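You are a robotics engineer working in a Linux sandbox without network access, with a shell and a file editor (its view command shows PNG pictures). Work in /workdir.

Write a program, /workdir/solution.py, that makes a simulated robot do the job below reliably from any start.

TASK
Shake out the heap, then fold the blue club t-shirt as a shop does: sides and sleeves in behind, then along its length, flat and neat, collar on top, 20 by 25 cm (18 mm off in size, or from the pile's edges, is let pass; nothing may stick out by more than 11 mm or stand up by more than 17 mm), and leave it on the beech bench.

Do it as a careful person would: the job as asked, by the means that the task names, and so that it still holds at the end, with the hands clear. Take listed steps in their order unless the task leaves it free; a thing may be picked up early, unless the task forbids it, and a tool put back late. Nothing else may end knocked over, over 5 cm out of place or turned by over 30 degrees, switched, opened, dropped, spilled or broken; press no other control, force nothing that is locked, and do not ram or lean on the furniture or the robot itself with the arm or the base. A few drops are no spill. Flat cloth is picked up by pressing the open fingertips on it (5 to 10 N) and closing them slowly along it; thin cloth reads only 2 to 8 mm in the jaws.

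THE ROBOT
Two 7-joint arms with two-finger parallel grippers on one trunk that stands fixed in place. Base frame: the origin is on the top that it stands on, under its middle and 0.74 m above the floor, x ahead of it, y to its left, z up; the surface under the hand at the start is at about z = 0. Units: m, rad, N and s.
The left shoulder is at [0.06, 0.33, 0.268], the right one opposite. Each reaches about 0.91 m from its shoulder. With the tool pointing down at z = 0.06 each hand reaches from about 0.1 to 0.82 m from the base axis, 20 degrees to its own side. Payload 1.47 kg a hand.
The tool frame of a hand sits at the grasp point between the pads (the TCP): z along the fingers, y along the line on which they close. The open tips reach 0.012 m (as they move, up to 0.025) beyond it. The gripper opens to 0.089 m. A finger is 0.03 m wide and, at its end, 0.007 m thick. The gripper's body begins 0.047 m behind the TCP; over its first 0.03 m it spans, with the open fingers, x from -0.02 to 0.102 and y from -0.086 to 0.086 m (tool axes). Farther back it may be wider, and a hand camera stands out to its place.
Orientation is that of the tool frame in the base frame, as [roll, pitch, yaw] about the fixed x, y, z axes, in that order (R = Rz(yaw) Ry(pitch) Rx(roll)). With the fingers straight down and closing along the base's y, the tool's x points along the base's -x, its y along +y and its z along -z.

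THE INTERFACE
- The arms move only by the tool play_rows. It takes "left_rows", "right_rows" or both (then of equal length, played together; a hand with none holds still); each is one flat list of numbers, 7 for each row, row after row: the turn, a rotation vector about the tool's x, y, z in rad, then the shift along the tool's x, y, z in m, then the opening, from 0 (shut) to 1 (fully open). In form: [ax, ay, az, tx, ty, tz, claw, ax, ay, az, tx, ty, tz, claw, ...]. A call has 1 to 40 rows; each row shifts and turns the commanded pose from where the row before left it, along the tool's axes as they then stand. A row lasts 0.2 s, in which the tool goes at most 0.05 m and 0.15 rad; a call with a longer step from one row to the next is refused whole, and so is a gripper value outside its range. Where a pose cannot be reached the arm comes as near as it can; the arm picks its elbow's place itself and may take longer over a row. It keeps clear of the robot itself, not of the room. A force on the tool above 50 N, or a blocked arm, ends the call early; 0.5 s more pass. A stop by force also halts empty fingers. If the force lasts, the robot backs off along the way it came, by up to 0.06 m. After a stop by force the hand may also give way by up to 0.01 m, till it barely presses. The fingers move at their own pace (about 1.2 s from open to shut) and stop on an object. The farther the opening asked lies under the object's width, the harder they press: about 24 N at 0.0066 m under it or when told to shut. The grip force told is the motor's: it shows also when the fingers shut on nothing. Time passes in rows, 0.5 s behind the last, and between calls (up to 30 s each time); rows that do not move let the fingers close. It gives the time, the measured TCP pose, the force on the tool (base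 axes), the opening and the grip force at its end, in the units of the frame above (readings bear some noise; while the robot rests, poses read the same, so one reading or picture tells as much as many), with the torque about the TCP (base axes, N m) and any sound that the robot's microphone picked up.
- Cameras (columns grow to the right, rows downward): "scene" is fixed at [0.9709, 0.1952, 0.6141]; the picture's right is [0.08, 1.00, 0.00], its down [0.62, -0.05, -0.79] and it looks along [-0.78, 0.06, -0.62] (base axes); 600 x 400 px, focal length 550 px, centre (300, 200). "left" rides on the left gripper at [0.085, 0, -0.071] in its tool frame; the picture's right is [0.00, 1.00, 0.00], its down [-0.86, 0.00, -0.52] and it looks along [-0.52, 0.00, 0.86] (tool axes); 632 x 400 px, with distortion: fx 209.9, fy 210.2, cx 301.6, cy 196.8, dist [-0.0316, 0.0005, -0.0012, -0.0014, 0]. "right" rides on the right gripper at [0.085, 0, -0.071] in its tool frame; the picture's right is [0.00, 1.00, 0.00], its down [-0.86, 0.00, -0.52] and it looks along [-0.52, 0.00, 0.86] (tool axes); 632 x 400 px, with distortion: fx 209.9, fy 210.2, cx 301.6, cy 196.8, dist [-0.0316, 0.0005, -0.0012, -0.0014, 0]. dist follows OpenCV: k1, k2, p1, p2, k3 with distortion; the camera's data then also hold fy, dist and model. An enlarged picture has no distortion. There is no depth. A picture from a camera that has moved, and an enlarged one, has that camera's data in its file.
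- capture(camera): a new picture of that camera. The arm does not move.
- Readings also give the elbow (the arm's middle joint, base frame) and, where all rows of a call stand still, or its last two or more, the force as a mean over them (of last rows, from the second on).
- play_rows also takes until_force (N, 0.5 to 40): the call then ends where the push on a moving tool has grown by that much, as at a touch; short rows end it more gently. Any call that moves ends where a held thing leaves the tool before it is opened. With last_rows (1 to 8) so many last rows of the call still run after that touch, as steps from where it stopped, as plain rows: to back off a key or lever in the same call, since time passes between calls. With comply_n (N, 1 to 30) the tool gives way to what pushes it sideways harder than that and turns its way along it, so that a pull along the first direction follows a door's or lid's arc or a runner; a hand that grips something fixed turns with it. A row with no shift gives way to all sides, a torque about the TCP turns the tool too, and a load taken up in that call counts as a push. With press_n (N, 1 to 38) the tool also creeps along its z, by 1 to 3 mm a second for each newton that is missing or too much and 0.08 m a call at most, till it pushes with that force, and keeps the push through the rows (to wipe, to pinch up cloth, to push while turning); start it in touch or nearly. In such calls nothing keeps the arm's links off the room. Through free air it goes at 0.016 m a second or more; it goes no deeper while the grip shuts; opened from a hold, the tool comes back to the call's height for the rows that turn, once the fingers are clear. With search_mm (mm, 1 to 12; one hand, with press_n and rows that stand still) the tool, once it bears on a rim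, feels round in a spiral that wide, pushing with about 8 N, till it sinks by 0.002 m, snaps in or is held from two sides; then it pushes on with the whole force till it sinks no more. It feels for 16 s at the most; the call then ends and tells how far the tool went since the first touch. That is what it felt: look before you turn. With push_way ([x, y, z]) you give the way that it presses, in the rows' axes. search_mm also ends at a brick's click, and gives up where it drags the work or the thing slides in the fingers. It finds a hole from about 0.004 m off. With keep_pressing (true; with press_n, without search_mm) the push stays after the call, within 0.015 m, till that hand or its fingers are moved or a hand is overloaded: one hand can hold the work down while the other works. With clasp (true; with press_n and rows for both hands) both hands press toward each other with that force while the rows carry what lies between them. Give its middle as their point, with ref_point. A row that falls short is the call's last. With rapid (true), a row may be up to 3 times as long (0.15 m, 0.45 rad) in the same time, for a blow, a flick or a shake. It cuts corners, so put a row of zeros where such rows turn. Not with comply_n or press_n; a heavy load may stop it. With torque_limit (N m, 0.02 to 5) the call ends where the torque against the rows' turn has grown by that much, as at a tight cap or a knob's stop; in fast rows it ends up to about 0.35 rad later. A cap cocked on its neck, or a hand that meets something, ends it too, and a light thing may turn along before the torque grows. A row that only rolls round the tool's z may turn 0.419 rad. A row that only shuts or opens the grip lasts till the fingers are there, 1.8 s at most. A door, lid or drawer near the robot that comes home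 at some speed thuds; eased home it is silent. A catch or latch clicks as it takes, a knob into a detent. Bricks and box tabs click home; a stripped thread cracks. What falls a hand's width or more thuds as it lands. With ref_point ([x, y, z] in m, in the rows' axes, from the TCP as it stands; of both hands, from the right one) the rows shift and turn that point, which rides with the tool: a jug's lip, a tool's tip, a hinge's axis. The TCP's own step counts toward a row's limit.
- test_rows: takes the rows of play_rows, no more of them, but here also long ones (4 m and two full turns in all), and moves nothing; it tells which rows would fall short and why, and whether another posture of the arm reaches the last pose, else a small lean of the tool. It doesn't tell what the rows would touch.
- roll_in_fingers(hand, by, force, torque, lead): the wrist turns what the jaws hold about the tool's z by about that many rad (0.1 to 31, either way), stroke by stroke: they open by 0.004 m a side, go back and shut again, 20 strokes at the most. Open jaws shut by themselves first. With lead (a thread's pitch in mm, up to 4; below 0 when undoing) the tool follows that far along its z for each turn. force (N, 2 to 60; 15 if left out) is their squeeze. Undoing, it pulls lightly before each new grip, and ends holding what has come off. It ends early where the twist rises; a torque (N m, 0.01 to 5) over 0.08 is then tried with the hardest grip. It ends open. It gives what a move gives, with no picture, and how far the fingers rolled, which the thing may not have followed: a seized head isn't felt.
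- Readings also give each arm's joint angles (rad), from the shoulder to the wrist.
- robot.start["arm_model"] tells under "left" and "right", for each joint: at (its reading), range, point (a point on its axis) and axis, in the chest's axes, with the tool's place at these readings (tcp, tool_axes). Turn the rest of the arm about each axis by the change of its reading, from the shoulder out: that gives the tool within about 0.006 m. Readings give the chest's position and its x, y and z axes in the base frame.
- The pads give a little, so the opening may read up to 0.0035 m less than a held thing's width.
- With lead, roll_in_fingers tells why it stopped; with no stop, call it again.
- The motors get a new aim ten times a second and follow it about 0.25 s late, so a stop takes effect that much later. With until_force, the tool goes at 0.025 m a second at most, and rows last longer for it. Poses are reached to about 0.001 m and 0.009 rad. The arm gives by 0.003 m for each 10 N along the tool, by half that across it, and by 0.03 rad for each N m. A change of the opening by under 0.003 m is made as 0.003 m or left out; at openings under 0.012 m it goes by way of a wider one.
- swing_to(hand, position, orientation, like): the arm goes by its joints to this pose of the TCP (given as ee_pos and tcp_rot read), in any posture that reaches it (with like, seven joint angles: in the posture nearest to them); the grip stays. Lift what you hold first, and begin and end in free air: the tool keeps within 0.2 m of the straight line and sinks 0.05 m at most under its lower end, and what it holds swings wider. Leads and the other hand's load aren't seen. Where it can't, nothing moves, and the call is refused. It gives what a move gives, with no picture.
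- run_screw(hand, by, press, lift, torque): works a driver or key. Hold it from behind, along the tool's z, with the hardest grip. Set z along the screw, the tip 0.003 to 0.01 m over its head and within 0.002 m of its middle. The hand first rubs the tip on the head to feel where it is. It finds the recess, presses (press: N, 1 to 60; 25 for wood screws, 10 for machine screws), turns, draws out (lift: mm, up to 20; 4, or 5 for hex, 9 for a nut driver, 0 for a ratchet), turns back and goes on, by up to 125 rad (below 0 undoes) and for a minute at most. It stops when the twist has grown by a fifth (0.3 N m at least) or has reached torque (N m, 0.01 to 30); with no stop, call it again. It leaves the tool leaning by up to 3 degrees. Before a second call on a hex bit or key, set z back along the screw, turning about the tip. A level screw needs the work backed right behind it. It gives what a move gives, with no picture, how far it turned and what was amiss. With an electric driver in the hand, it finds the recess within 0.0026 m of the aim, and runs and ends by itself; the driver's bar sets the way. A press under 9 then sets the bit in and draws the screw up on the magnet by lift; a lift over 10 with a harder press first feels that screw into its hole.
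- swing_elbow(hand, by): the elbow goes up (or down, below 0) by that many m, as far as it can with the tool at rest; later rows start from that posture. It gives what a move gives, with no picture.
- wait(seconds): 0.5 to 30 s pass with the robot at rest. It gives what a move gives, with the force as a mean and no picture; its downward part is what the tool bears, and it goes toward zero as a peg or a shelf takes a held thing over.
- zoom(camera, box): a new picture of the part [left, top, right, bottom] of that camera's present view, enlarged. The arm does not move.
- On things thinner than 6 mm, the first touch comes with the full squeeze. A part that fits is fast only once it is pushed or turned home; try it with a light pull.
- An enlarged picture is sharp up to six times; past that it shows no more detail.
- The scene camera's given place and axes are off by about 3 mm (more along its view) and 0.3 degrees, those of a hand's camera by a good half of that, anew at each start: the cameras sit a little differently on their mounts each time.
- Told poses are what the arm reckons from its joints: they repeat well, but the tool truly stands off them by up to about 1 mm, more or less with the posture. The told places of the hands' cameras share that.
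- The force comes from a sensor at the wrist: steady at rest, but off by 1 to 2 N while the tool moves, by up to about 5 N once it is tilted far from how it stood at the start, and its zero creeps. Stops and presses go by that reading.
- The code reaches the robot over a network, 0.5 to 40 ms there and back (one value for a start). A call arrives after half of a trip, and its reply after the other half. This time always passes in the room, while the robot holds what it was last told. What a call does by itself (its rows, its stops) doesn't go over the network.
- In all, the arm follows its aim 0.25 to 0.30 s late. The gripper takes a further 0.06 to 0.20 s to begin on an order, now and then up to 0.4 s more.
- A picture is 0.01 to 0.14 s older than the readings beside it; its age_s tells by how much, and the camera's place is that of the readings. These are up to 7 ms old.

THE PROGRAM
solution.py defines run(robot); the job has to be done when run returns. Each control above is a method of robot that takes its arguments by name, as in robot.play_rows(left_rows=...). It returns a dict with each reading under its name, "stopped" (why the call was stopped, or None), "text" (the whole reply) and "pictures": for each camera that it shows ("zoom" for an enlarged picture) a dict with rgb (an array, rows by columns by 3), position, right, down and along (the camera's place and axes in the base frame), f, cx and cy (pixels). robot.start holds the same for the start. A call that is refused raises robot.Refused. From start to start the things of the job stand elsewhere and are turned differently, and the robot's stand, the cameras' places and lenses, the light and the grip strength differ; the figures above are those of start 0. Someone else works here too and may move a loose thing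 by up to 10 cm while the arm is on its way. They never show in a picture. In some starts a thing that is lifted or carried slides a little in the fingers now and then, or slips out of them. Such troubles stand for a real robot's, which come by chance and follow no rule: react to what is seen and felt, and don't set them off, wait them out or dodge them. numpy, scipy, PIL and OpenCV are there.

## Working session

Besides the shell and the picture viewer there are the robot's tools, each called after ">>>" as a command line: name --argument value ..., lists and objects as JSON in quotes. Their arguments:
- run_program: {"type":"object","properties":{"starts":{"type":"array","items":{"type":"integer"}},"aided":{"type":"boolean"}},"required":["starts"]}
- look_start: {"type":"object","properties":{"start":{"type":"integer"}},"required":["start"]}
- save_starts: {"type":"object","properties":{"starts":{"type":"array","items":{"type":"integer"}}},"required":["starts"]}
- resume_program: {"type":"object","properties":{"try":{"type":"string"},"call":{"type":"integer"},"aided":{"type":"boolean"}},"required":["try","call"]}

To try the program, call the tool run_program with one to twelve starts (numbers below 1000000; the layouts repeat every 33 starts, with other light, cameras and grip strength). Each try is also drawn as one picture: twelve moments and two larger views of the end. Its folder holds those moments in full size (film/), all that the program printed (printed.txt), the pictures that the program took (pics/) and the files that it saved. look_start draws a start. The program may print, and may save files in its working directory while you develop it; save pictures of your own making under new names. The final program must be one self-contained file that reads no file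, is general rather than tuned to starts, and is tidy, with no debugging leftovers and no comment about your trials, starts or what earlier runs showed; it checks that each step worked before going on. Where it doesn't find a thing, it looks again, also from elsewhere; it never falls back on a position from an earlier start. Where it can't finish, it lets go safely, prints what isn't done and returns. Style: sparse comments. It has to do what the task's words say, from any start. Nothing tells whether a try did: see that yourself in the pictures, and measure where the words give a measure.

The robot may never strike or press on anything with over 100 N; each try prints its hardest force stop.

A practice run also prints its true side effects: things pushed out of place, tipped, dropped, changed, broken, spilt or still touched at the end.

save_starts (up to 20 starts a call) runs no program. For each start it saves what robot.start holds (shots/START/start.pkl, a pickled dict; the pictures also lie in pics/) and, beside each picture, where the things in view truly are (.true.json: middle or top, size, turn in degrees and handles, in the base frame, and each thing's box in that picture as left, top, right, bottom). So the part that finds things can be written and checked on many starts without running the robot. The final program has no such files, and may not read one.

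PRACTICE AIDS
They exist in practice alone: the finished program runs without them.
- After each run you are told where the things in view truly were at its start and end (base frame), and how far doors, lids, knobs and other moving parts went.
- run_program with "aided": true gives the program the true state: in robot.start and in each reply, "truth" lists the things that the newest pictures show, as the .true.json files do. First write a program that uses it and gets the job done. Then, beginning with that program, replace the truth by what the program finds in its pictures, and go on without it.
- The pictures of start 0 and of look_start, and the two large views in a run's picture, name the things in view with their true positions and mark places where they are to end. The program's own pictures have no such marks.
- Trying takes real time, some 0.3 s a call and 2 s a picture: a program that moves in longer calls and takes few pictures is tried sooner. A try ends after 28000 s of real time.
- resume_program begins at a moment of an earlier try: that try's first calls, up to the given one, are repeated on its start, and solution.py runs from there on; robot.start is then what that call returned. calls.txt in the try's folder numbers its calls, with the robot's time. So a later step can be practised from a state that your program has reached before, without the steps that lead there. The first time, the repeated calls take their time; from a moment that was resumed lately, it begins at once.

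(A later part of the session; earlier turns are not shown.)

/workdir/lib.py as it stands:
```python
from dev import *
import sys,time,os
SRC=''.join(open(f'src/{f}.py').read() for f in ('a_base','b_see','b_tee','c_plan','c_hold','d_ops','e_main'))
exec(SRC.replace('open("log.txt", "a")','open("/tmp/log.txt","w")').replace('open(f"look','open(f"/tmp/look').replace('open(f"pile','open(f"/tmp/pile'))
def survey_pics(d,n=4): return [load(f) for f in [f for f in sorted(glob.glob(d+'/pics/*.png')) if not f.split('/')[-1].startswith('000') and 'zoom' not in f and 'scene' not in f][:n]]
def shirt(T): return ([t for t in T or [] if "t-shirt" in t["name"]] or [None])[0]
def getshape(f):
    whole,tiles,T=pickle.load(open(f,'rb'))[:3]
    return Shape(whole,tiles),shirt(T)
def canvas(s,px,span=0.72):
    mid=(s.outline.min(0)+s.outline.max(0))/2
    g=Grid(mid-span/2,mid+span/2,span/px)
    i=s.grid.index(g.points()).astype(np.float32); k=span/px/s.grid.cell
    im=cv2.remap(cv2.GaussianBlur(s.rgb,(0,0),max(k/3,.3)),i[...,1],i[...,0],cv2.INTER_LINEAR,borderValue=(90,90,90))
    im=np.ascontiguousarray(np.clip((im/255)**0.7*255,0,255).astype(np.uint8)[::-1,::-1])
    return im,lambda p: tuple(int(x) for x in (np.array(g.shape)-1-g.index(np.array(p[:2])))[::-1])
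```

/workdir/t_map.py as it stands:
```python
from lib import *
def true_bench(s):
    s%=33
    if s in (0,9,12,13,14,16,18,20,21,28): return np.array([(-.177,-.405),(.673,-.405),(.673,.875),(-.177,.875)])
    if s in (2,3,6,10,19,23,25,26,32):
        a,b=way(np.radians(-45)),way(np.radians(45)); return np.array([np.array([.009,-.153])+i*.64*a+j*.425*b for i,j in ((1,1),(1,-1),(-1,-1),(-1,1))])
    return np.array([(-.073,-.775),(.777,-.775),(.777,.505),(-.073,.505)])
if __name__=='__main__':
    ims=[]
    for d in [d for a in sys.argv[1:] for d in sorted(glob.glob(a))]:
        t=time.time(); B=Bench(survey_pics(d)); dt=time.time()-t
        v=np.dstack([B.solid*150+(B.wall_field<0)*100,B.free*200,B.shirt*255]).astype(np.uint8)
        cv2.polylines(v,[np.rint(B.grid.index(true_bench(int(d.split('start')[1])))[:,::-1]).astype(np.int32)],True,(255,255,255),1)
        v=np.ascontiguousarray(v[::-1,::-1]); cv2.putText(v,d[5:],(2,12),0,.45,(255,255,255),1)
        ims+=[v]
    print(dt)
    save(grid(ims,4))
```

```bash
cd /workdir && nb() { grep -v "   play\|   swing [0-9]\|LOOK\|tub check\|  option\|planned" runs/025_start$1/log.txt | awk -F'[][]' -v a=$2 -v b=$3 '$2>=a && $2<=b' | cut -c1-${4:-300}; }; echo 54; nb 54 1700 2300; nb 54 3560 3660; echo 52; nb 52 2130 2260
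```

```text
54
[1728] DID side 307.3
[1749]   tee 1.922 True 4.428
[1749]   flat side [0.877, 0.977, 0.89]
[1749]   fold line 0.877 [0.97, 0.959]
[1749]   flat side [0.914, 0.381, 0.402]
[1749]   fold line 0.381 [0.925, 0.923]
[1749]   first ('right', -1) 0.847 0.01
[1752]   try first 0.143 [0.625, 0.18] [-1.0, 0.0] [0.0, 1.0]
[1990] DID first 345.8
[2008]   expected 1.239 0.0 False
[2008] STRIP [0.275, 0.477] [0.009, 0.006, 0.089, 0.015] 1.056 [[-0.136, 0.138], [-0.133, 0.137], [-0.137, 0.134], [-0.139, 0.224], [-0.147, 0.175]]
[2008]   flat side [0.962, 0.965, 0.92]
[2008] FIRST 0.92 0.004 [-0.089, -0.101] 0.009 [0.267, 0.363]
[2008]   try second 0.0 [0.401, 0.415, 0.008, 1.555, 0.0, 0.0, 0.337] [0.533, 0.413, 0.014, 1.555, 0.0, 0.0, 0.0] [0.301, 0.075, 0.008, -1.586, 0.0, 0.0, 0.337] [0.621, 0.07, 0.018, -1.586, 0.0, 0.0, 0.0]
[2145] DID second 373.7
[2161]   expected 0.468 0.0 False
[2161] STRIP [0.196, 0.482] [0.006, 0.007, 0.001, 0.011] 0.994 [[-0.099, 0.097], [-0.095, 0.099], [-0.098, 0.099], [-0.099, 0.097], [-0.104, 0.096]]
[2161]   try half 0.341 [0.623, -0.029, 0.008, -0.032, 0.0, 0.0, 0.337] [0.635, 0.346, 0.023, -0.032, 0.0, 0.0, 0.0] [0.478, -0.031, 0.008, 3.11, 0.2, -0.006, 0.337] [0.49, 0.345, 0.028, 3.11, 0.4, -0.013, 0.0]
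[2172]    test: right hand would fall short: row 10 (row 10: the arm is stretched; short by 0.029 m and 0.0 rad; no clear posture reaches the last pose from here; it does with the tool turned by [0.489, -0.017, 0.209] rad about the base axes)
[2182] SITES {('left', 1): 0.323, ('left', -1): 0.15, ('right', -1): 0.165, ('right', 1): 0.115}
[2183]   try side 0.004 [0.325, 0.24] [0.951, -0.309] [0.309, 0.951]
[3566] DID second 574.9
[3585]   expected 0.438 0.0 False
[3585] STRIP [0.192, 0.477] [0.002, 0.004, 0.003, 0.013] 0.995 [[-0.094, 0.098], [-0.097, 0.094], [-0.098, 0.096], [-0.096, 0.096], [-0.095, 0.099]]
[3585]   try half 0.265 [0.388, -0.057, 0.008, -0.189, -0.393, 0.075, 0.337] [0.458, 0.311, 0.025, -0.189, -0.196, 0.038, 0.0] [0.256, -0.019, 0.008, 2.953, 0.0, 0.0, 0.337] [0.326, 0.35, 0.025, 2.953, 0.196, -0.038, 0.0]
[3585]   try half 0.534 [0.256, -0.019, 0.008, 2.953, 0.0, 0.0, 0.337] [0.326, 0.35, 0.028, 2.953, 0.393, -0.075, 0.0] [0.388, -0.057, 0.008, -0.189, -0.393, 0.075, 0.337] [0.458, 0.311, 0.028, -0.189, 0.393, -0.075, 0.0]
[3595] SITES {('left', 1): 0.323, ('left', -1): 0.15, ('right', -1): 0.193, ('right', 1): 0.13}
[3596]   try side 0.004 [0.325, 0.24] [0.951, -0.309] [0.309, 0.951]
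52
[2140] DID second 334.5
[2157]   expected 0.472 0.0 False
[2157] STRIP [0.194, 0.48] [0.003, 0.004, 0.004, 0.012] 1.0 [[-0.099, 0.1], [-0.099, 0.097], [-0.097, 0.096], [-0.097, 0.096], [-0.096, 0.099]]
[2157]   try half 0.213 [0.217, 0.016, 0.008, -2.733, 0.184, 0.079, 0.337] [0.367, -0.332, 0.023, -2.733, 0.0, 0.0, 0.0] [0.351, 0.06, 0.008, 0.408, 0.0, 0.0, 0.337] [0.501, -0.288, 0.028, 0.408, -0.367, -0.159, 0.0]
[2167]    test: left hand would fall short: row 10 (row 10: the arm is stretched; short by 0.005 m and 0.017 rad; no clear posture reaches the last pose from here; it does with the tool turned by [-0.244, -0.105, 0.0] rad about the base axes)
[2167]   try half 0.424 [0.351, 0.06, 0.008, 0.408, 0.0, 0.0, 0.337] [0.501, -0.288, 0.025, 0.408, 0.184, 0.079, 0.0] [0.207, 0.012, 0.008, -2.733, 0.0, 0.0, 0.337] [0.357, -0.336, 0.025, -2.733, 0.184, 0.079, 0.0]
[2167]    swing refused left [0.451, 0.06, 0.16, 0.408, 0.0, -0.0, 0.337] it found no way there; nothing moved
[2167]    swing refused right [0.136, -0.059, 0.16, 3.55, -0.057, -0.205, 0.337] it found no way there; nothing moved
[2190]    test: left hand would fall short: row 10 (row 10: the arm is stretched; short by 0.031 m and 0.105 rad; no clear posture reaches the last pose from here; it does with the tool turned by [-0.192, -0.489, -0.07] rad about the base axes)
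[2200] SITES {('left', 1): 0.377, ('left', -1): 0.233, ('right', -1): 0.489, ('right', 1): 0.511}
[2201]   try side 0.056 [0.385, -0.165] [-0.914, -0.407] [-0.407, 0.914]
[2210]    swing refused left [0.198, 0.003, 0.16, -1.149, 0.0, -0.0, 0.5] it found no way there; nothing moved
[2225]    test: left hand would fall short: row 9, 10, 11, 12, 13 (row 9: the arm would meet the other arm; short by 0.089 m and 0.0 rad; another posture of the arm reaches the last pose)
```

```bash
cd /workdir; for s in 33 46 54 40 44 35 43 52 65; do echo "== $s"; grep "TUB\|slide\|SITES\|TROUBLE\|recover" runs/025_start$s/log.txt | cut -c1-210; done
```

```text
== 33
[34] TUB 0.5417628 [0.376, -0.16] 154.0
[90] SITES {('left', 1): 0.609, ('left', -1): 1.174, ('right', -1): 0.404, ('right', 1): 0.832}
[92]   slide -0.092 left [0.426, -0.058, 0.061, -0.454, 0.0, 0.0, 0.6] [0.35, -0.138, 0.061, -0.454, 0.0, 0.0, 0.0]
[143] TUB 0.3772388 [0.3, -0.24] 154.0
[168] SITES {('left', 1): 0.348, ('left', -1): 0.133, ('right', -1): 0.101, ('right', 1): 0.101}
[2360] TROUBLE the fingers are empty
[2728] TROUBLE a hand fell short
[2772] recover: a hand fell short
[4652] TUB 0.3687688 [0.3, -0.24] 154.0
[4652]   slide 0.051 left [0.35, -0.138, 0.061, 2.688, 0.0, 0.0, 0.6] [0.425, -0.063, 0.061, 2.688, 0.0, 0.0, 0.0]
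[4711] TUB 0.5393024 [0.372, -0.168] 154.0
== 46
[32] TUB 0.3721215 [0.3, -0.212] 8.0
[87] SITES {('left', 1): 0.296, ('left', -1): 0.233, ('right', -1): 0.234, ('right', 1): 0.101}
[88]   slide -0.056 left [0.447, -0.191, 0.061, 1.71, 0.0, 0.0, 0.6] [0.432, -0.249, 0.061, 1.71, 0.0, 0.0, 0.0]
[140] TUB 0.29015768 [0.284, -0.272] 8.0
[163] SITES {('left', 1): 0.08, ('left', -1): 0.153, ('right', -1): 0.07, ('right', 1): 0.029}
[1675] TROUBLE stopped in row 14 (left hand): the arm was blocked (arm near the other arm); the commanded pose is now the measured one
[5177] TUB 0.27525973 [0.284, -0.272] 8.0
[5177]   slide 0.58 left [0.431, -0.251, 0.061, 1.71, 0.0, 0.0, 0.6] [0.447, -0.249, 0.061, 1.71, 0.0, 0.0, 0.0]
[5241] TUB 0.28805554 [0.296, -0.268] 8.0
[5241]   slide 0.58 left [0.443, -0.247, 0.061, 1.71, 0.0, 0.0, 0.6] [0.447, -0.249, 0.061, 1.71, 0.0, 0.0, 0.0]
[5291] TUB 0.2873472 [0.3, -0.272] 8.0
[5291]   slide 0.58 left [0.284, -0.16, 0.061, -3.002, 0.0, 0.0, 0.6] [0.284, -0.158, 0.061, -3.002, 0.0, 0.0, 0.0]
[5332] TUB 0.2832831 [0.3, -0.276] 8.0
[5332]   slide 0.58 left [0.284, -0.164, 0.061, -3.002, 0.0, 0.0, 0.6] [0.284, -0.158, 0.061, -3.002, 0.0, 0.0, 0.0]
[5372] TUB 0.2877072 [0.3, -0.276] 8.0
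== 54
[27] TUB 0.4794385 [0.384, -0.176] 28.0
[81] SITES {('left', 1): 0.413, ('left', -1): 0.839, ('right', -1): 0.481, ('right', 1): 0.365}
[82]   slide -0.13 left [0.515, -0.107, 0.061, -1.082, 0.0, 0.0, 0.6] [0.401, -0.171, 0.061, -1.082, 0.0, 0.0, 0.0]
[139] TUB 0.34940058 [0.272, -0.236] 28.0
[176] SITES {('left', 1): 0.323, ('left', -1): 0.15, ('right', -1): 0.143, ('right', 1): 0.115}
[2182] SITES {('left', 1): 0.323, ('left', -1): 0.15, ('right', -1): 0.165, ('right', 1): 0.115}
[3595] SITES {('left', 1): 0.323, ('left', -1): 0.15, ('right', -1): 0.193, ('right', 1): 0.13}
[4874] TUB 0.34514374 [0.272, -0.236] 28.0
[4874]   slide 0.072 left [0.403, -0.167, 0.061, -1.082, 0.0, 0.0, 0.6] [0.521, -0.111, 0.061, -1.082, 0.0, 0.0, 0.0]
[4920] TUB 0.46806276 [0.392, -0.18] 28.0
== 40
[29] TUB 0.51430005 [0.452, 0.26] 6.0
[82] SITES {('left', 1): 0.12, ('left', -1): 0.088, ('right', -1): 0.117, ('right', 1): 0.153}
[83]   slide -0.38 left [0.464, 0.148, 0.061, 0.105, 0.0, 0.0, 0.6] [0.627, 0.263, 0.061, 0.105, 0.0, 0.0, 0.0]
[141] TUB 0.22047599 [0.612, 0.376] 6.0
[177] SITES {('left', 1): 0.011, ('left', -1): 0.051, ('right', -1): 0.046, ('right', 1): 0.055}
[2116] TROUBLE stopped in row 7 (left hand): the arm was blocked (arm near the other arm); the commanded pose is now the measured one
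[3280] TROUBLE a hand fell short
[4589] TROUBLE a hand fell short
[4795] TUB 0.21383855 [0.612, 0.376] 6.0
[4795]   slide 0.054 left [0.624, 0.264, 0.061, 0.105, 0.0, 0.0, 0.6] [0.462, 0.143, 0.061, 0.105, 0.0, 0.0, 0.0]
[4848] TUB 0.4950027 [0.452, 0.256] 6.0
== 44
[26] TUB 0.56055135 [0.46, 0.192] 6.0
[75] SITES {('left', 1): 0.306, ('left', -1): 0.343, ('right', -1): 0.71, ('right', 1): 0.3}
[80]   slide -0.406 left [0.472, 0.08, 0.061, 0.105, 0.0, 0.0, 0.6] [0.627, 0.263, 0.061, 0.105, 0.0, 0.0, 0.0]
[129] TUB 0.26214102 [0.612, 0.376] 6.0
[142] SITES {('left', 1): 0.05, ('left', -1): 0.051, ('right', -1): 0.046, ('right', 1): 0.05}
[1979] TROUBLE the fingers are empty
[4656] TUB 0.25480372 [0.612, 0.376] 6.0
[4656]   slide 1.212 left [0.624, 0.264, 0.061, 0.105, 0.0, 0.0, 0.6] [0.417, 0.188, 0.061, 0.105, 0.0, 0.0, 0.0]
[4720] TUB 0.47000003 [0.404, 0.296] 6.0
[4720]   slide 1.212 left [0.551, 0.311, 0.061, 1.676, 0.0, 0.0, 0.6] [0.552, 0.315, 0.061, 1.676, 0.0, 0.0, 0.0]
[4776] TUB 0.47401643 [0.404, 0.3] 6.0
[4776]   slide 1.212 left [0.551, 0.315, 0.061, 1.676, 0.0, 0.0, 0.6] [0.552, 0.315, 0.061, 1.676, 0.0, 0.0, 0.0]
[4829] TUB 0.47992265 [0.404, 0.3] 6.0
[4829]   slide 1.212 left [0.551, 0.315, 0.061, 1.676, 0.0, 0.0, 0.6] [0.552, 0.315, 0.061, 1.676, 0.0, 0.0, 0.0]
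[4880] TUB 0.47733444 [0.404, 0.3] 6.0
== 35
[29] TUB 0.4786467 [0.224, -0.512] 64.0
[85] SITES {('left', 1): 0.377, ('left', -1): 0.473, ('right', -1): 1.139, ('right', 1): 0.576}
[86]   slide -0.524 right [0.347, -0.517, 0.061, 1.117, 0.0, 0.0, 0.6] [0.273, -0.65, 0.061, 1.117, 0.0, 0.0, 0.0]
[142] TUB 0.38696405 [0.152, -0.648] 64.0
[179] SITES {('left', 1): 0.323, ('left', -1): 0.159, ('right', -1): 0.505, ('right', 1): 0.461}
[2500] TROUBLE a hand fell short
[4662] TUB 0.36597714 [0.152, -0.648] 64.0
[4662]   slide 0.992 right [0.275, -0.653, 0.061, 1.117, 0.0, 0.0, 0.6] [0.303, -0.605, 0.061, 1.117, 0.0, 0.0, 0.0]
[4719] TUB 0.41611356 [0.184, -0.6] 64.0
[4719]   slide 1.125 right [0.307, -0.605, 0.061, 1.117, 0.0, 0.0, 0.6] [0.303, -0.62, 0.061, 1.117, 0.0, 0.0, 0.0]
[4773] TUB 0.40326053 [0.184, -0.616] 64.0
[4774]   slide 1.064 right [0.307, -0.621, 0.061, 1.117, 0.0, 0.0, 0.6] [0.288, -0.605, 0.061, 1.117, 0.0, 0.0, 0.0]
[4828] TUB 0.41084418 [0.168, -0.604] 64.0
[4828]   slide 0.987 right [0.27, -0.654, 0.061, 1.117, 0.0, 0.0, 0.6] [0.282, -0.65, 0.061, 1.117, 0.0, 0.0, 0.0]
[4881] TUB 0.42524058 [0.184, -0.6] 64.0
== 43
[29] TUB 0.4758054 [0.328, -0.436] 42.0
[83] SITES {('left', 1): 0.953, ('left', -1): 1.71, ('right', -1): 1.57, ('right', 1): 1.12}
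[84]   slide -0.612 right [0.438, -0.337, 0.061, -0.838, 0.0, 0.0, 0.6] [0.29, -0.591, 0.061, -0.838, 0.0, 0.0, 0.0]
[137] TUB 0.24710307 [0.18, -0.688] 42.0
[175] SITES {('left', 1): 0.394, ('left', -1): 0.194, ('right', -1): 0.508, ('right', 1): 0.504}
[4854] TUB 0.2530704 [0.18, -0.688] 42.0
[4854]   slide 2.242 right [0.29, -0.589, 0.061, -0.838, 0.0, 0.0, 0.6] [0.29, -0.501, 0.061, -0.838, 0.0, 0.0, 0.0]
[4897] TUB 0.36831588 [0.18, -0.6] 42.0
[4897]   slide 2.223 right [0.323, -0.538, 0.061, -0.838, 0.0, 0.0, 0.6] [0.323, -0.538, 0.061, -0.838, 0.0, 0.0, 0.0]
[4941] TUB 0.36678478 [0.18, -0.6] 42.0
[4941]   slide 2.223 right [0.323, -0.538, 0.061, -0.838, 0.0, 0.0, 0.6] [0.323, -0.538, 0.061, -0.838, 0.0, 0.0, 0.0]
[4979] TUB 0.37531996 [0.18, -0.6] 42.0
[4979]   slide 2.223 right [0.323, -0.538, 0.061, -0.838, 0.0, 0.0, 0.6] [0.323, -0.538, 0.061, -0.838, 0.0, 0.0, 0.0]
[5018] TUB 0.35737202 [0.18, -0.6] 42.0
== 52
[34] TUB 0.36812618 [0.36, -0.464] 64.0
[91] SITES {('left', 1): 0.784, ('left', -1): 1.638, ('right', -1): 1.372, ('right', 1): 1.223}
[92]   slide -0.617 right [0.47, -0.353, 0.061, -0.454, 0.0, 0.0, 0.6] [0.29, -0.564, 0.061, -0.454, 0.0, 0.0, 0.0]
[143] TUB 0.2952343 [0.18, -0.672] 64.0
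[171] SITES {('left', 1): 0.375, ('left', -1): 0.183, ('right', -1): 0.489, ('right', 1): 0.511}
[2200] SITES {('left', 1): 0.377, ('left', -1): 0.233, ('right', -1): 0.489, ('right', 1): 0.511}
[4565] TUB 0.30062374 [0.18, -0.672] 64.0
[4565]   slide 2.092 right [0.29, -0.561, 0.061, -0.454, 0.0, 0.0, 0.6] [0.29, -0.444, 0.061, -0.454, 0.0, 0.0, 0.0]
[4618] TUB 0.43317577 [0.18, -0.556] 64.0
[4618]   slide 2.017 right [0.115, -0.689, 0.061, -0.454, 0.0, 0.0, 0.6] [0.115, -0.688, 0.061, -0.454, 0.0, 0.0, 0.0]
[4668] TUB 0.4417156 [0.184, -0.552] 64.0
[4668]   slide 2.089 right [0.119, -0.685, 0.061, -0.454, 0.0, 0.0, 0.6] [0.115, -0.703, 0.061, -0.454, 0.0, 0.0, 0.0]
[4718] TUB 0.44259834 [0.18, -0.568] 64.0
[4718]   slide 2.017 right [0.115, -0.701, 0.061, -0.454, 0.0, 0.0, 0.6] [0.115, -0.688, 0.061, -0.454, 0.0, 0.0, 0.0]
[4770] TUB 0.43039137 [0.18, -0.552] 64.0
== 65
[28] TUB 0.3246362 [0.364, -0.46] 44.0
[85] SITES {('left', 1): 0.892, ('left', -1): 1.147, ('right', -1): 1.15, ('right', 1): 1.087}
[86]   slide -0.663 right [0.47, -0.357, 0.061, -0.803, 0.0, 0.0, 0.6] [0.271, -0.602, 0.061, -0.803, 0.0, 0.0, 0.0]
[140] TUB 0.20552629 [0.168, -0.704] 44.0
[179] SITES {('left', 1): 0.337, ('left', -1): 0.159, ('right', -1): 0.51, ('right', 1): 0.472}
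[2233] TROUBLE the fingers are empty
```

```bash
cd /workdir && cat t_map2.py t_sites.py | head -60; ls runs/025_start54/pics | head -30 | tr '\n' ' '
```

```text
from lib import *
from t_map import true_bench
def hand_pics(d): return [f for f in sorted(glob.glob(d+'/pics/*.png')) if not f.split('/')[-1].startswith('000') and 'zoom' not in f and 'scene' not in f]
if __name__=='__main__':
    ims=[]
    for a in sys.argv[1:]:
        d,*k=a.split(':'); k=int(k[0]) if k else 0; fs=hand_pics('runs/'+d)
        B=Bench([load(f) for f in fs[:6]])
        if k: B=Bench([load(f) for f in fs[k:k+6]],B)
        v=np.dstack([B.solid*150+(B.wall_field<0)*100,B.free*200,B.shirt*255+(B.top&~B.shirt)*60]).astype(np.uint8)
        cv2.polylines(v,[np.rint(B.grid.index(true_bench(int(d.split('start')[1])))[:,::-1]).astype(np.int32)],True,(255,255,255),1)
        if B.tub:
            for p in B.tub_places(): cv2.circle(v,tuple(int(x) for x in B.grid.index(p)[::-1]),0,(255,255,0),-1)
        v=np.ascontiguousarray(v[::-1,::-1]); cv2.putText(v,a,(2,12),0,.45,(255,255,255),1)
        ims+=[v]
    save(grid(ims,4))
from lib import *
from t_map import true_bench
def bench_of(d):
    c='/tmp/bench2_%s.pkl'%d.replace('/','_')
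    if os.path.exists(c):
        B=Bench.__new__(Bench); B.__dict__=pickle.load(open(c,'rb')); B.grid=Grid(*WORLD,.005); return B
    B=Bench(survey_pics(d)); pickle.dump({k:v for k,v in B.__dict__.items() if k!='grid'},open(c,'wb')); return B
def moved(B,to):
    import copy; B=copy.copy(B); xy=B.grid.points()
    was=beyond_tub(xy-B.tub[0],B.tub[1])<.06; now=beyond_tub(xy-to,B.tub[1])<.004
    B.free=(B.free|was&B.top)&~(beyond_tub(xy-to,B.tub[1])<.012); B.solid=B.solid&~was|now
    B.room_field,B.air_field=B.grid.depth(B.free),B.grid.depth(~B.solid); B.tub=[to,B.tub[1]]; return B
def park(B):
    goals=B.tub_places(); plans=[]
    for cost,hand,first,last in plan_tub(B,goals):
        c=cost-norm(goals-WORK_SPOT); plans.append((c.min(),cost[c.argmin()],hand,goals[c.argmin()]))
    return min(plans,key=lambda p:p[0])
def draw(B,txt,polys=()):
    v=np.ascontiguousarray(np.dstack([B.solid*120,B.free*120,B.free*0]).astype(np.uint8)); P=lambda p: tuple(int(x) for x in B.grid.index(p)[::-1])
    for pts,c in polys: cv2.fillPoly(v,[np.array([P(p) for p in pts])],c)
    v=np.ascontiguousarray(v[::-1,::-1][20:250,40:350]); cv2.putText(v,txt,(2,12),0,.45,(255,255,255),1); return v
def best_site(B,site):
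    for hand,s in itertools.product(HANDS,(1,-1)):
        tee=Tee(np.zeros(2),np.array([0,1.0]),np.array([s,0.0]),True)
        ends=[Grip(tee.at(own),tee.up,own=own) for own in (TOP_EDGE-INSET,HEM_EDGE+INSET)]
        hold=FirstSide(*ends[::SIDE[hand]],tee)
        if hold.site==site: return hold.laid(plan_lay(B,hold)[0])
if __name__=='__main__':
    ims=[]
    for d in [d for a in sys.argv[1:] for d in sorted(glob.glob('runs/'+a))]:
        B=bench_of(d); t=time.time(); S=fold_sites(B); print(d,{k[0][0]+str(k[1]):round(float(v),3) for k,v in S.items()},round(time.time()-t,1))
        if min(S.values())>CRAMPED:
            p=park(B); B.tub_home=B.tub; B=moved(B,p[3]); S=fold_sites(B); print('   parked',p,B.tub_home[0],{k[0][0]+str(k[1]):round(float(v),3) for k,v in S.items()})
        site=min(S,key=S.get); tee=best_site(B,site)
        ims.append(draw(B,'%s %s %.3f'%(d[14:],site,S[site]),[(tee.at(np.c_[np.maximum(TEE[:,0],-.1),TEE[:,1]]),(90,130,255))]))
    save(grid(ims,6))
000_left.json 000_left.png 000_right.json 000_right.png 000_scene.json 000_scene.png 004_left.json 004_left.png 005_right.json 005_right.png 008_left.json 008_left.png 009_right.json 009_right.png 013_left.json 013_left.png 014_right.json 014_right.png 021_left.json 021_left.png 022_right.json 022_right.png 033_left.json 033_left.png 034_right.json 034_right.png 038_left.json 038_left.png 039_right.json 039_right.png 
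```

```bash
cd /workdir && nb() { grep -v "LOOK\|tub check\|  option\|planned" runs/025_start$1/log.txt | awk -F'[][]' -v a=$2 -v b=$3 '$2>=a && $2<=b' | cut -c1-${4:-300}; }; echo 33; nb 33 2296 2362 330;  nb 33 2597 2775 330; echo 44; nb 44 1919 1980 330
```

```text
33
[2296]   expected 0.491 0.0 False
[2296] STRIP [0.2, 0.482] [0.001, 0.006, 0.001, 0.013] 1.001 [[-0.101, 0.1], [-0.1, 0.101], [-0.099, 0.1], [-0.1, 0.098], [-0.101, 0.101]]
[2296]   try half 0.194 [0.598, -0.087, 0.008, -0.115, 0.0, 0.0, 0.337] [0.641, 0.283, 0.023, -0.115, 0.0, 0.0, 0.0] [0.455, -0.066, 0.008, 3.027, 0.397, -0.046, 0.337] [0.497, 0.305, 0.028, 3.027, 0.397, -0.046, 0.0]
[2299]    swing 356.8 l [0.698, -0.087, 0.159, -0.116, 0.304, -0.193, 1.0] [0.6, 0.8, 0.0, 1.1, -0.0, 0.9, 0.5] 
[2305]    swing 360.1 r [0.354, -0.065, 0.16, 3.032, 0.002, -0.004, 1.0] [0.9, -0.2, -0.1, 2.4, -0.0, 1.0, -2.3] 
[2308]    play 361.9 1 {} l [0.698, -0.088, 0.16] 0.03 [-0.4, -0.2, 0.1] [0.6, 0.8, 0.0, 1.1, -0.0, 0.8, 0.5] 0.27 r [0.354, -0.066, 0.16] 0.03 [-0.2, 0.0, -0.2] [0.9, -0.2, -0.1, 2.4, -0.0, 1.0, -2.3] 0.06 
[2322]    play 363.6 5 {} l [0.598, -0.087, 0.008] 0.03 [-0.6, 0.6, 0.4] [0.6, 1.0, 0.0, 1.2, -0.0, 1.0, 0.6] 0.28 r [0.455, -0.065, 0.01] 0.03 [-0.6, -0.1, 3.2] [0.9, 0.3, -0.3, 2.4, -0.9, 0.2, -1.5] 0.15 
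[2360]    play 366.2 7 {'press_n': 7} l [0.601, -0.075, 0.005] 0.003 [-0.4, -1.4, 5.3] [0.6, 0.9, 0.0, 1.2, -0.0, 1.0, 0.5] 0.28 r [0.459, -0.049, 0.009] 0.0 [-0.1, 0.2, 5.8] [0.9, 0.3, -0.3, 2.4, -0.9, 0.2, -1.5] 0.16 
[2360] TROUBLE the fingers are empty
[2597]   hem -0.002 [-0.097, 0.102]
[2599]   hem -0.007 [-0.112, 0.094]
[2671]    play 398.4 12 {} l [0.636, 0.223, 0.028] 0.003 [-0.7, -0.4, 0.3] [0.2, 0.6, -0.1, 1.7, 0.1, 0.8, 0.0] 0.26 r [0.493, 0.244, 0.035] 0.002 [-0.2, -0.4, 0.0] [1.0, 0.9, -0.0, 1.2, -0.5, 0.9, -1.7] 0.2 
[2697]    play 399.9 1 {} l [0.637, 0.23, 0.03] 0.016 [-0.6, -0.1, 0.1] [0.2, 0.6, -0.1, 1.7, 0.1, 0.8, 0.0] 0.26 r [0.494, 0.251, 0.035] 0.016 [-0.1, -0.3, 0.0] [1.0, 1.0, -0.0, 1.1, -0.5, 0.9, -1.7] 0.2 
[2728]    play 401.6 8 {} l [0.644, 0.284, 0.024] 0.016 [-0.2, 0.2, -0.2] [0.1, 0.6, -0.1, 1.7, 0.1, 0.8, -0.1] 0.27 r [0.5, 0.301, 0.028] 0.016 [-0.1, -0.9, 0.3] [1.1, 1.4, -0.0, 0.4, -0.4, 1.2, -1.8] 0.2 
[2728]    !! ['right hand out of reach, approached as far as the arm can: row 3 (row 3: the arm is stretched; short by 0.004 m and 0.0 rad)']
[2728] TROUBLE a hand fell short
[2772]    play 404.5 7 {} l [0.644, 0.284, 0.098] 0.044 [-0.3, 0.0, 0.0] [0.2, 0.5, -0.1, 1.7, 0.0, 1.0, -0.1] 0.24 r [0.499, 0.299, 0.082] 0.044 [0.0, -0.1, -0.2] [1.2, 1.3, -0.3, 0.5, -0.0, 1.2, -1.9] 0.19 
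[2772]    !! ['right hand out of reach, approached as far as the arm can: row 4 (row 4: the arm is stretched; short by 0.02 m and 0.0 rad)']
[2772] recover: a hand fell short
44
[1919]   expected 0.474 0.0 False
[1919] STRIP [0.196, 0.478] [0.005, 0.007, 0.002, 0.01] 1.0 [[-0.099, 0.095], [-0.098, 0.099], [-0.098, 0.1], [-0.098, 0.098], [-0.103, 0.094]]
[1919]   try half 0.053 [0.329, -0.267, 0.008, 2.727, 0.183, -0.081, 0.337] [0.48, 0.075, 0.023, 2.727, 0.0, 0.0, 0.0] [0.46, -0.322, 0.008, -0.415, 0.0, 0.0, 0.337] [0.61, 0.021, 0.023, -0.415, 0.0, 0.0, 0.0]
[1924]    swing 322.9 l [0.329, -0.167, 0.16, -3.555, -0.002, 0.003, 1.0] [1.0, 0.4, 0.1, 1.7, -0.0, 1.1, -2.5] 
[1927]    swing 325.4 r [0.531, -0.391, 0.161, -0.417, 0.001, -0.001, 1.0] [-0.1, 0.1, -0.0, 2.1, 0.0, 1.0, 0.3] 
[1930]    play 327.8 1 {} l [0.329, -0.167, 0.16] 0.03 [0.1, 0.5, 0.3] [1.0, 0.4, 0.1, 1.7, -0.0, 1.1, -2.5] 0.14 r [0.531, -0.392, 0.16] 0.03 [-0.3, -0.3, 0.5] [-0.1, 0.1, -0.0, 2.1, 0.0, 1.0, 0.3] 0.13 
[1944]    play 330.2 5 {} l [0.33, -0.268, 0.009] 0.03 [0.5, 0.2, 1.0] [1.2, 0.8, -0.0, 1.6, -0.2, 0.7, -2.2] 0.15 r [0.459, -0.322, 0.008] 0.03 [-0.2, 0.0, 0.9] [-0.0, 0.2, 0.0, 2.5, -0.0, 0.5, 0.4] 0.16 
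[1979]    play 332.7 7 {'press_n': 7} r [0.466, -0.309, 0.004] 0.003 [-1.9, -1.8, 7.0] [0.0, 0.2, 0.0, 2.5, -0.0, 0.5, 0.5] 0.17 l [0.338, -0.256, 0.005] 0.0 [0.6, 0.8, 5.6] [1.2, 0.7, -0.0, 1.6, -0.2, 0.6, -2.2] 0.15 
[1979] TROUBLE the fingers are empty
```

```bash
cd /workdir && wc -l src/* && cat build.sh && cat src/a_base.py
```

```text
   225 src/a_base.py
   358 src/b_see.py
   102 src/b_tee.py
   283 src/c_hold.py
   239 src/c_plan.py
   329 src/d_ops.py
    32 src/e1.py
    84 src/e2.py
    50 src/e3.py
    30 src/e4.py
   131 src/e5.py
   208 src/e_main.py
    37 src/kin.py
    90 src/lib0.py
    31 src/vis0.py
  2229 total
#!/bin/sh
cd /workdir && cat src/a_base.py src/b_see.py src/b_tee.py src/c_plan.py src/c_hold.py src/d_ops.py src/e_main.py > solution.py
import pickle, time  # dev
import itertools
from collections import namedtuple
from functools import lru_cache

import cv2
import numpy as np
from scipy import ndimage
from scipy.spatial.transform import Rotation

HANDS = ("left", "right")
SIDE = {"left": 1, "right": -1}
SHOULDER = {h: np.array([0.06, 0.33 * s]) for h, s in SIDE.items()}
SHOULDER_Z = 0.268
TIP = 0.025          # shut fingertips beyond the TCP
ARM = 0.625          # longest comfortable span from shoulder to wrist
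WRIST_TURN = 2.85    # most yaw of a hand from its arm's heading
CLEAR_Z = 0.16       # fingertip height for travel
UP = np.array([0.0, 0.0, 1.0])
LOG, T0 = open("log.txt", "a"), time.time()  # dev
def note(*a): print(f"[{time.time() - T0:.0f}]", *[np.round(x, 3).tolist() if isinstance(x, (np.ndarray, float)) else x for x in a], file=LOG, flush=True)  # dev


class Trouble(Exception):
    """A step went wrong in a way that a fresh look may mend."""


class Stuck(Exception):
    """The job cannot go on."""


def norm(v):
    return np.linalg.norm(v, axis=-1)


def col(v):
    return np.asarray(v, float)[..., None]


def unit(v):
    return v / col(norm(v) + 1e-12)


def heading(v):
    return np.arctan2(v[..., 1], v[..., 0])


def way(angle):
    return np.stack([np.cos(angle), np.sin(angle)], -1)


def perp(v):
    return np.stack([-v[..., 1], v[..., 0]], -1)


def dot(a, b):
    return (a * b).sum(-1)


def wrap(angle):
    return (angle + np.pi) % (2 * np.pi) - np.pi


def over(value, limit):
    return np.maximum(value - limit, 0)


def pose(xy, z, yaw, lean=(0, 0), claw=0.0):
    """Fingertips at xy, z; the camera on the side that yaw points to; the fingers swung toward lean."""
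    parts = np.asarray(xy, float), col(z), col(yaw), np.asarray(lean, float), col(claw)
    shape = np.broadcast_shapes(*(p.shape[:-1] for p in parts))
    return np.concatenate([np.broadcast_to(p, shape + p.shape[-1:]) for p in parts], -1)


def lifted(p, z=None, claw=None):
    return np.array([*p[:2], p[2] if z is None else z, *p[3:6], p[6] if claw is None else claw])


def tool(p):
    turn = Rotation.from_rotvec([p[5], -p[4], 0]) * Rotation.from_rotvec(UP * p[3])
    axes = turn.as_matrix() * [1, -1, -1]
    return p[:3] - TIP * axes[:, 2], axes


@lru_cache(None)
def easy_tilts(z):
    """For each centimetre of reach, the least outward tilt at which an arm is neither stretched nor cramped."""
    tilts = np.array(sorted(np.arange(-0.8, 1.21, 0.02), key=abs))
    reach = col(np.arange(100) / 100) - 0.272 * np.sin(tilts) - 0.076 * np.cos(tilts)
    height = z + 0.272 * np.cos(tilts) - 0.076 * np.sin(tilts) - SHOULDER_Z
    return tilts[np.argmin(over(np.hypot(reach, height), ARM - 0.015) + over(0.26, reach), 1)]


def airborne(hand, xy, z, yaw=0.0):
    out = xy - SHOULDER[hand]
    tilt = np.interp(100 * norm(out), np.arange(100), easy_tilts(round(float(z), 2)))
    return pose(xy, z, yaw, unit(out) * col(tilt))


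def other(hand):
    return HANDS[hand == "left"]


class Arms:
    def __init__(self, robot):
        self.robot = robot
        self.state = robot.start
        self.claw = {h: min(self.gap(h) / 0.089, 1.0) for h in HANDS}

    def gap(self, hand):
        return self.state[hand + "_finger_gap"]

    def force(self, hand):
        return np.array(self.state[hand + "_force"])

    def joints(self, hand):
        return np.array(self.state[hand + "_joint angles"])

    def frame(self, hand):
        return (np.array(self.state[hand + "_ee_pos"]),
                Rotation.from_euler("xyz", self.state[hand + "_tcp_rot"]).as_matrix())

    def pose(self, hand):
        tcp, axes = self.frame(hand)
        tip, along = tcp + TIP * axes[:, 2], axes[:, 2]
        lean = unit(along[:2]) * np.arccos(np.clip(-along[2], -1, 1))
        yaw = heading(Rotation.from_rotvec([-lean[1], lean[0], 0]).apply(axes[:, 0]))
        rough = heading(tip[:2] - SHOULDER[hand]) + SIDE[hand] * self.joints(hand)[6]
        return pose(tip[:2], tip[2], rough + wrap(yaw - rough), lean, self.claw[hand])

    def rows(self, hand, path):
        tcp, axes = self.frame(hand)
        rows = []
        for p in path:
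            to, turned = tool(p)
            rows += [*Rotation.from_matrix(axes.T @ turned).as_rotvec(), *(axes.T @ (to - tcp)), p[6]]
            tcp, axes = to, turned
        return [float(v) for v in rows]

    def play(self, paths, **options):
        """Plays one pose a row; tells why the call stopped early, if it did."""
        count = len(next(iter(paths.values())))
        for first in range(0, count, 40):
            part = {h: path[first:first + 40] for h, path in paths.items()}
            self.state = self.robot.play_rows(**{h + "_rows": self.rows(h, p) for h, p in part.items()}, **options)
            self.claw.update({h: p[-1][6] for h, p in part.items()})
            note("   play", self.state["clock"], count, options, *[x for h in paths for x in (h[0], self.pose(h)[:3], self.gap(h), self.force(h), self.joints(h).round(1), round(self.state[h + '_elbow'][0], 2))], self.state["stopped"] or "")  # dev
            if "out of reach" in self.state["text"]:
                note("   !!", [l for l in self.state["text"].split("\n") if "out of reach" in l])  # dev
                if any(norm(self.pose(h)[:3] - p[-1][:3]) > 0.012 or abs(self.pose(h)[3] - p[-1][3]) > 0.2
                       for h, p in part.items()):
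                    raise Trouble("a hand fell short")
            if self.state["stopped"]:
                if "until_force" not in options or "limit" in self.state["stopped"] or "blocked" in self.state["stopped"]:
                    raise Trouble(self.state["stopped"])
                return self.state["stopped"]

    def paths(self, ways, step, turn):
        """Cuts equally many waypoints for each hand into rows."""
        points = {h: [self.pose(h), *w] for h, w in ways.items()}
        paths = {h: [] for h in ways}
        for i in range(len(next(iter(ways.values())))):
            legs = {h: p[i + 1] - p[i] for h, p in points.items()}
            count = max(max(norm(d[:3]) / step, (abs(d[3]) + norm(d[4:6])) / turn) for d in legs.values())
            count = max(1, int(np.ceil(count)))
            for h, leg in legs.items():
                paths[h] += [lifted(points[h][i] + leg * k / count, claw=points[h][i + 1][6])
                             for k in range(1, count + 1)]
        return paths

    def move(self, ways, step=0.045, **options):
        if step > 0.045:
            return self.play(self.paths(ways, step, 0.3), rapid=True, **options)
        return self.play(self.paths(ways, step, 0.13), **options)

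    def can(self, ways):
        paths = self.paths(ways, 0.15, 0.7)
        try:
            reply = self.robot.test_rows(**{h + "_rows": self.rows(h, p) for h, p in paths.items()})
        except self.robot.Refused as refusal:
            note("   test refused", str(refusal))  # dev
            return False
        if "fall short" in reply["text"]: note("   test:", reply["text"])  # dev
        return "would fall short" not in reply["text"]

    def swing(self, hand, p):
        """Goes by the joints, ending with the elbow over the arm's own line; False if the robot refuses."""
        now, joints = self.pose(hand), self.joints(hand)
        if norm(now[:3] - p[:3]) < 0.004 and norm(now[3:6] - p[3:6]) < 0.03 and abs(joints[2]) < 0.5:
            return True
        tcp, axes = tool(p)
        out = heading(p[:2] - SHOULDER[hand])
        like = np.array([-SIDE[hand] * out, -0.3, 0, 1.9, 0, 1.3, SIDE[hand] * (p[3] - out)])
        try:
            self.state = self.robot.swing_to(hand=hand, position=tcp.tolist(), like=like.tolist(),
                                             orientation=Rotation.from_matrix(axes).as_euler("xyz").tolist())
        except self.robot.Refused as refusal:
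            note("   swing refused", hand, p, str(refusal))  # dev
            return False
        note("   swing", self.state["clock"], hand[0], self.pose(hand), self.joints(hand).round(1), self.state["stopped"] or "")  # dev
        if self.state["stopped"]:
            raise Trouble(self.state["stopped"])
        return True

    def travel(self, goals):
        """Takes the hands through free air to their goals, whichever can go first."""
        waiting = [h for h, p in goals.items() if not self.swing(h, p)]
        if waiting and (len(waiting) == len(goals) or not self.swing(waiting[0], goals[waiting[0]])):
            return False
        claws = {h: [lifted(self.pose(h), claw=p[6])] for h, p in goals.items() if abs(p[6] - self.claw[h]) > 0.05}
        if claws:
            self.play(claws)
        return True

    def open_hands(self):
        self.state = self.robot.play_rows(**{h + "_rows": [0, 0, 0, 0, 0, 0, 0.5] for h in HANDS})
        self.claw = dict.fromkeys(HANDS, 0.5)

    def picture(self, camera):
        reply = self.robot.capture(camera=camera)
        if "truth" in reply: self.truth = reply["truth"]  # dev
        return reply["pictures"][camera]

    def zoom(self, camera, box):
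        return self.robot.zoom(camera=camera, box=[int(v) for v in box])["pictures"]["zoom"]
```

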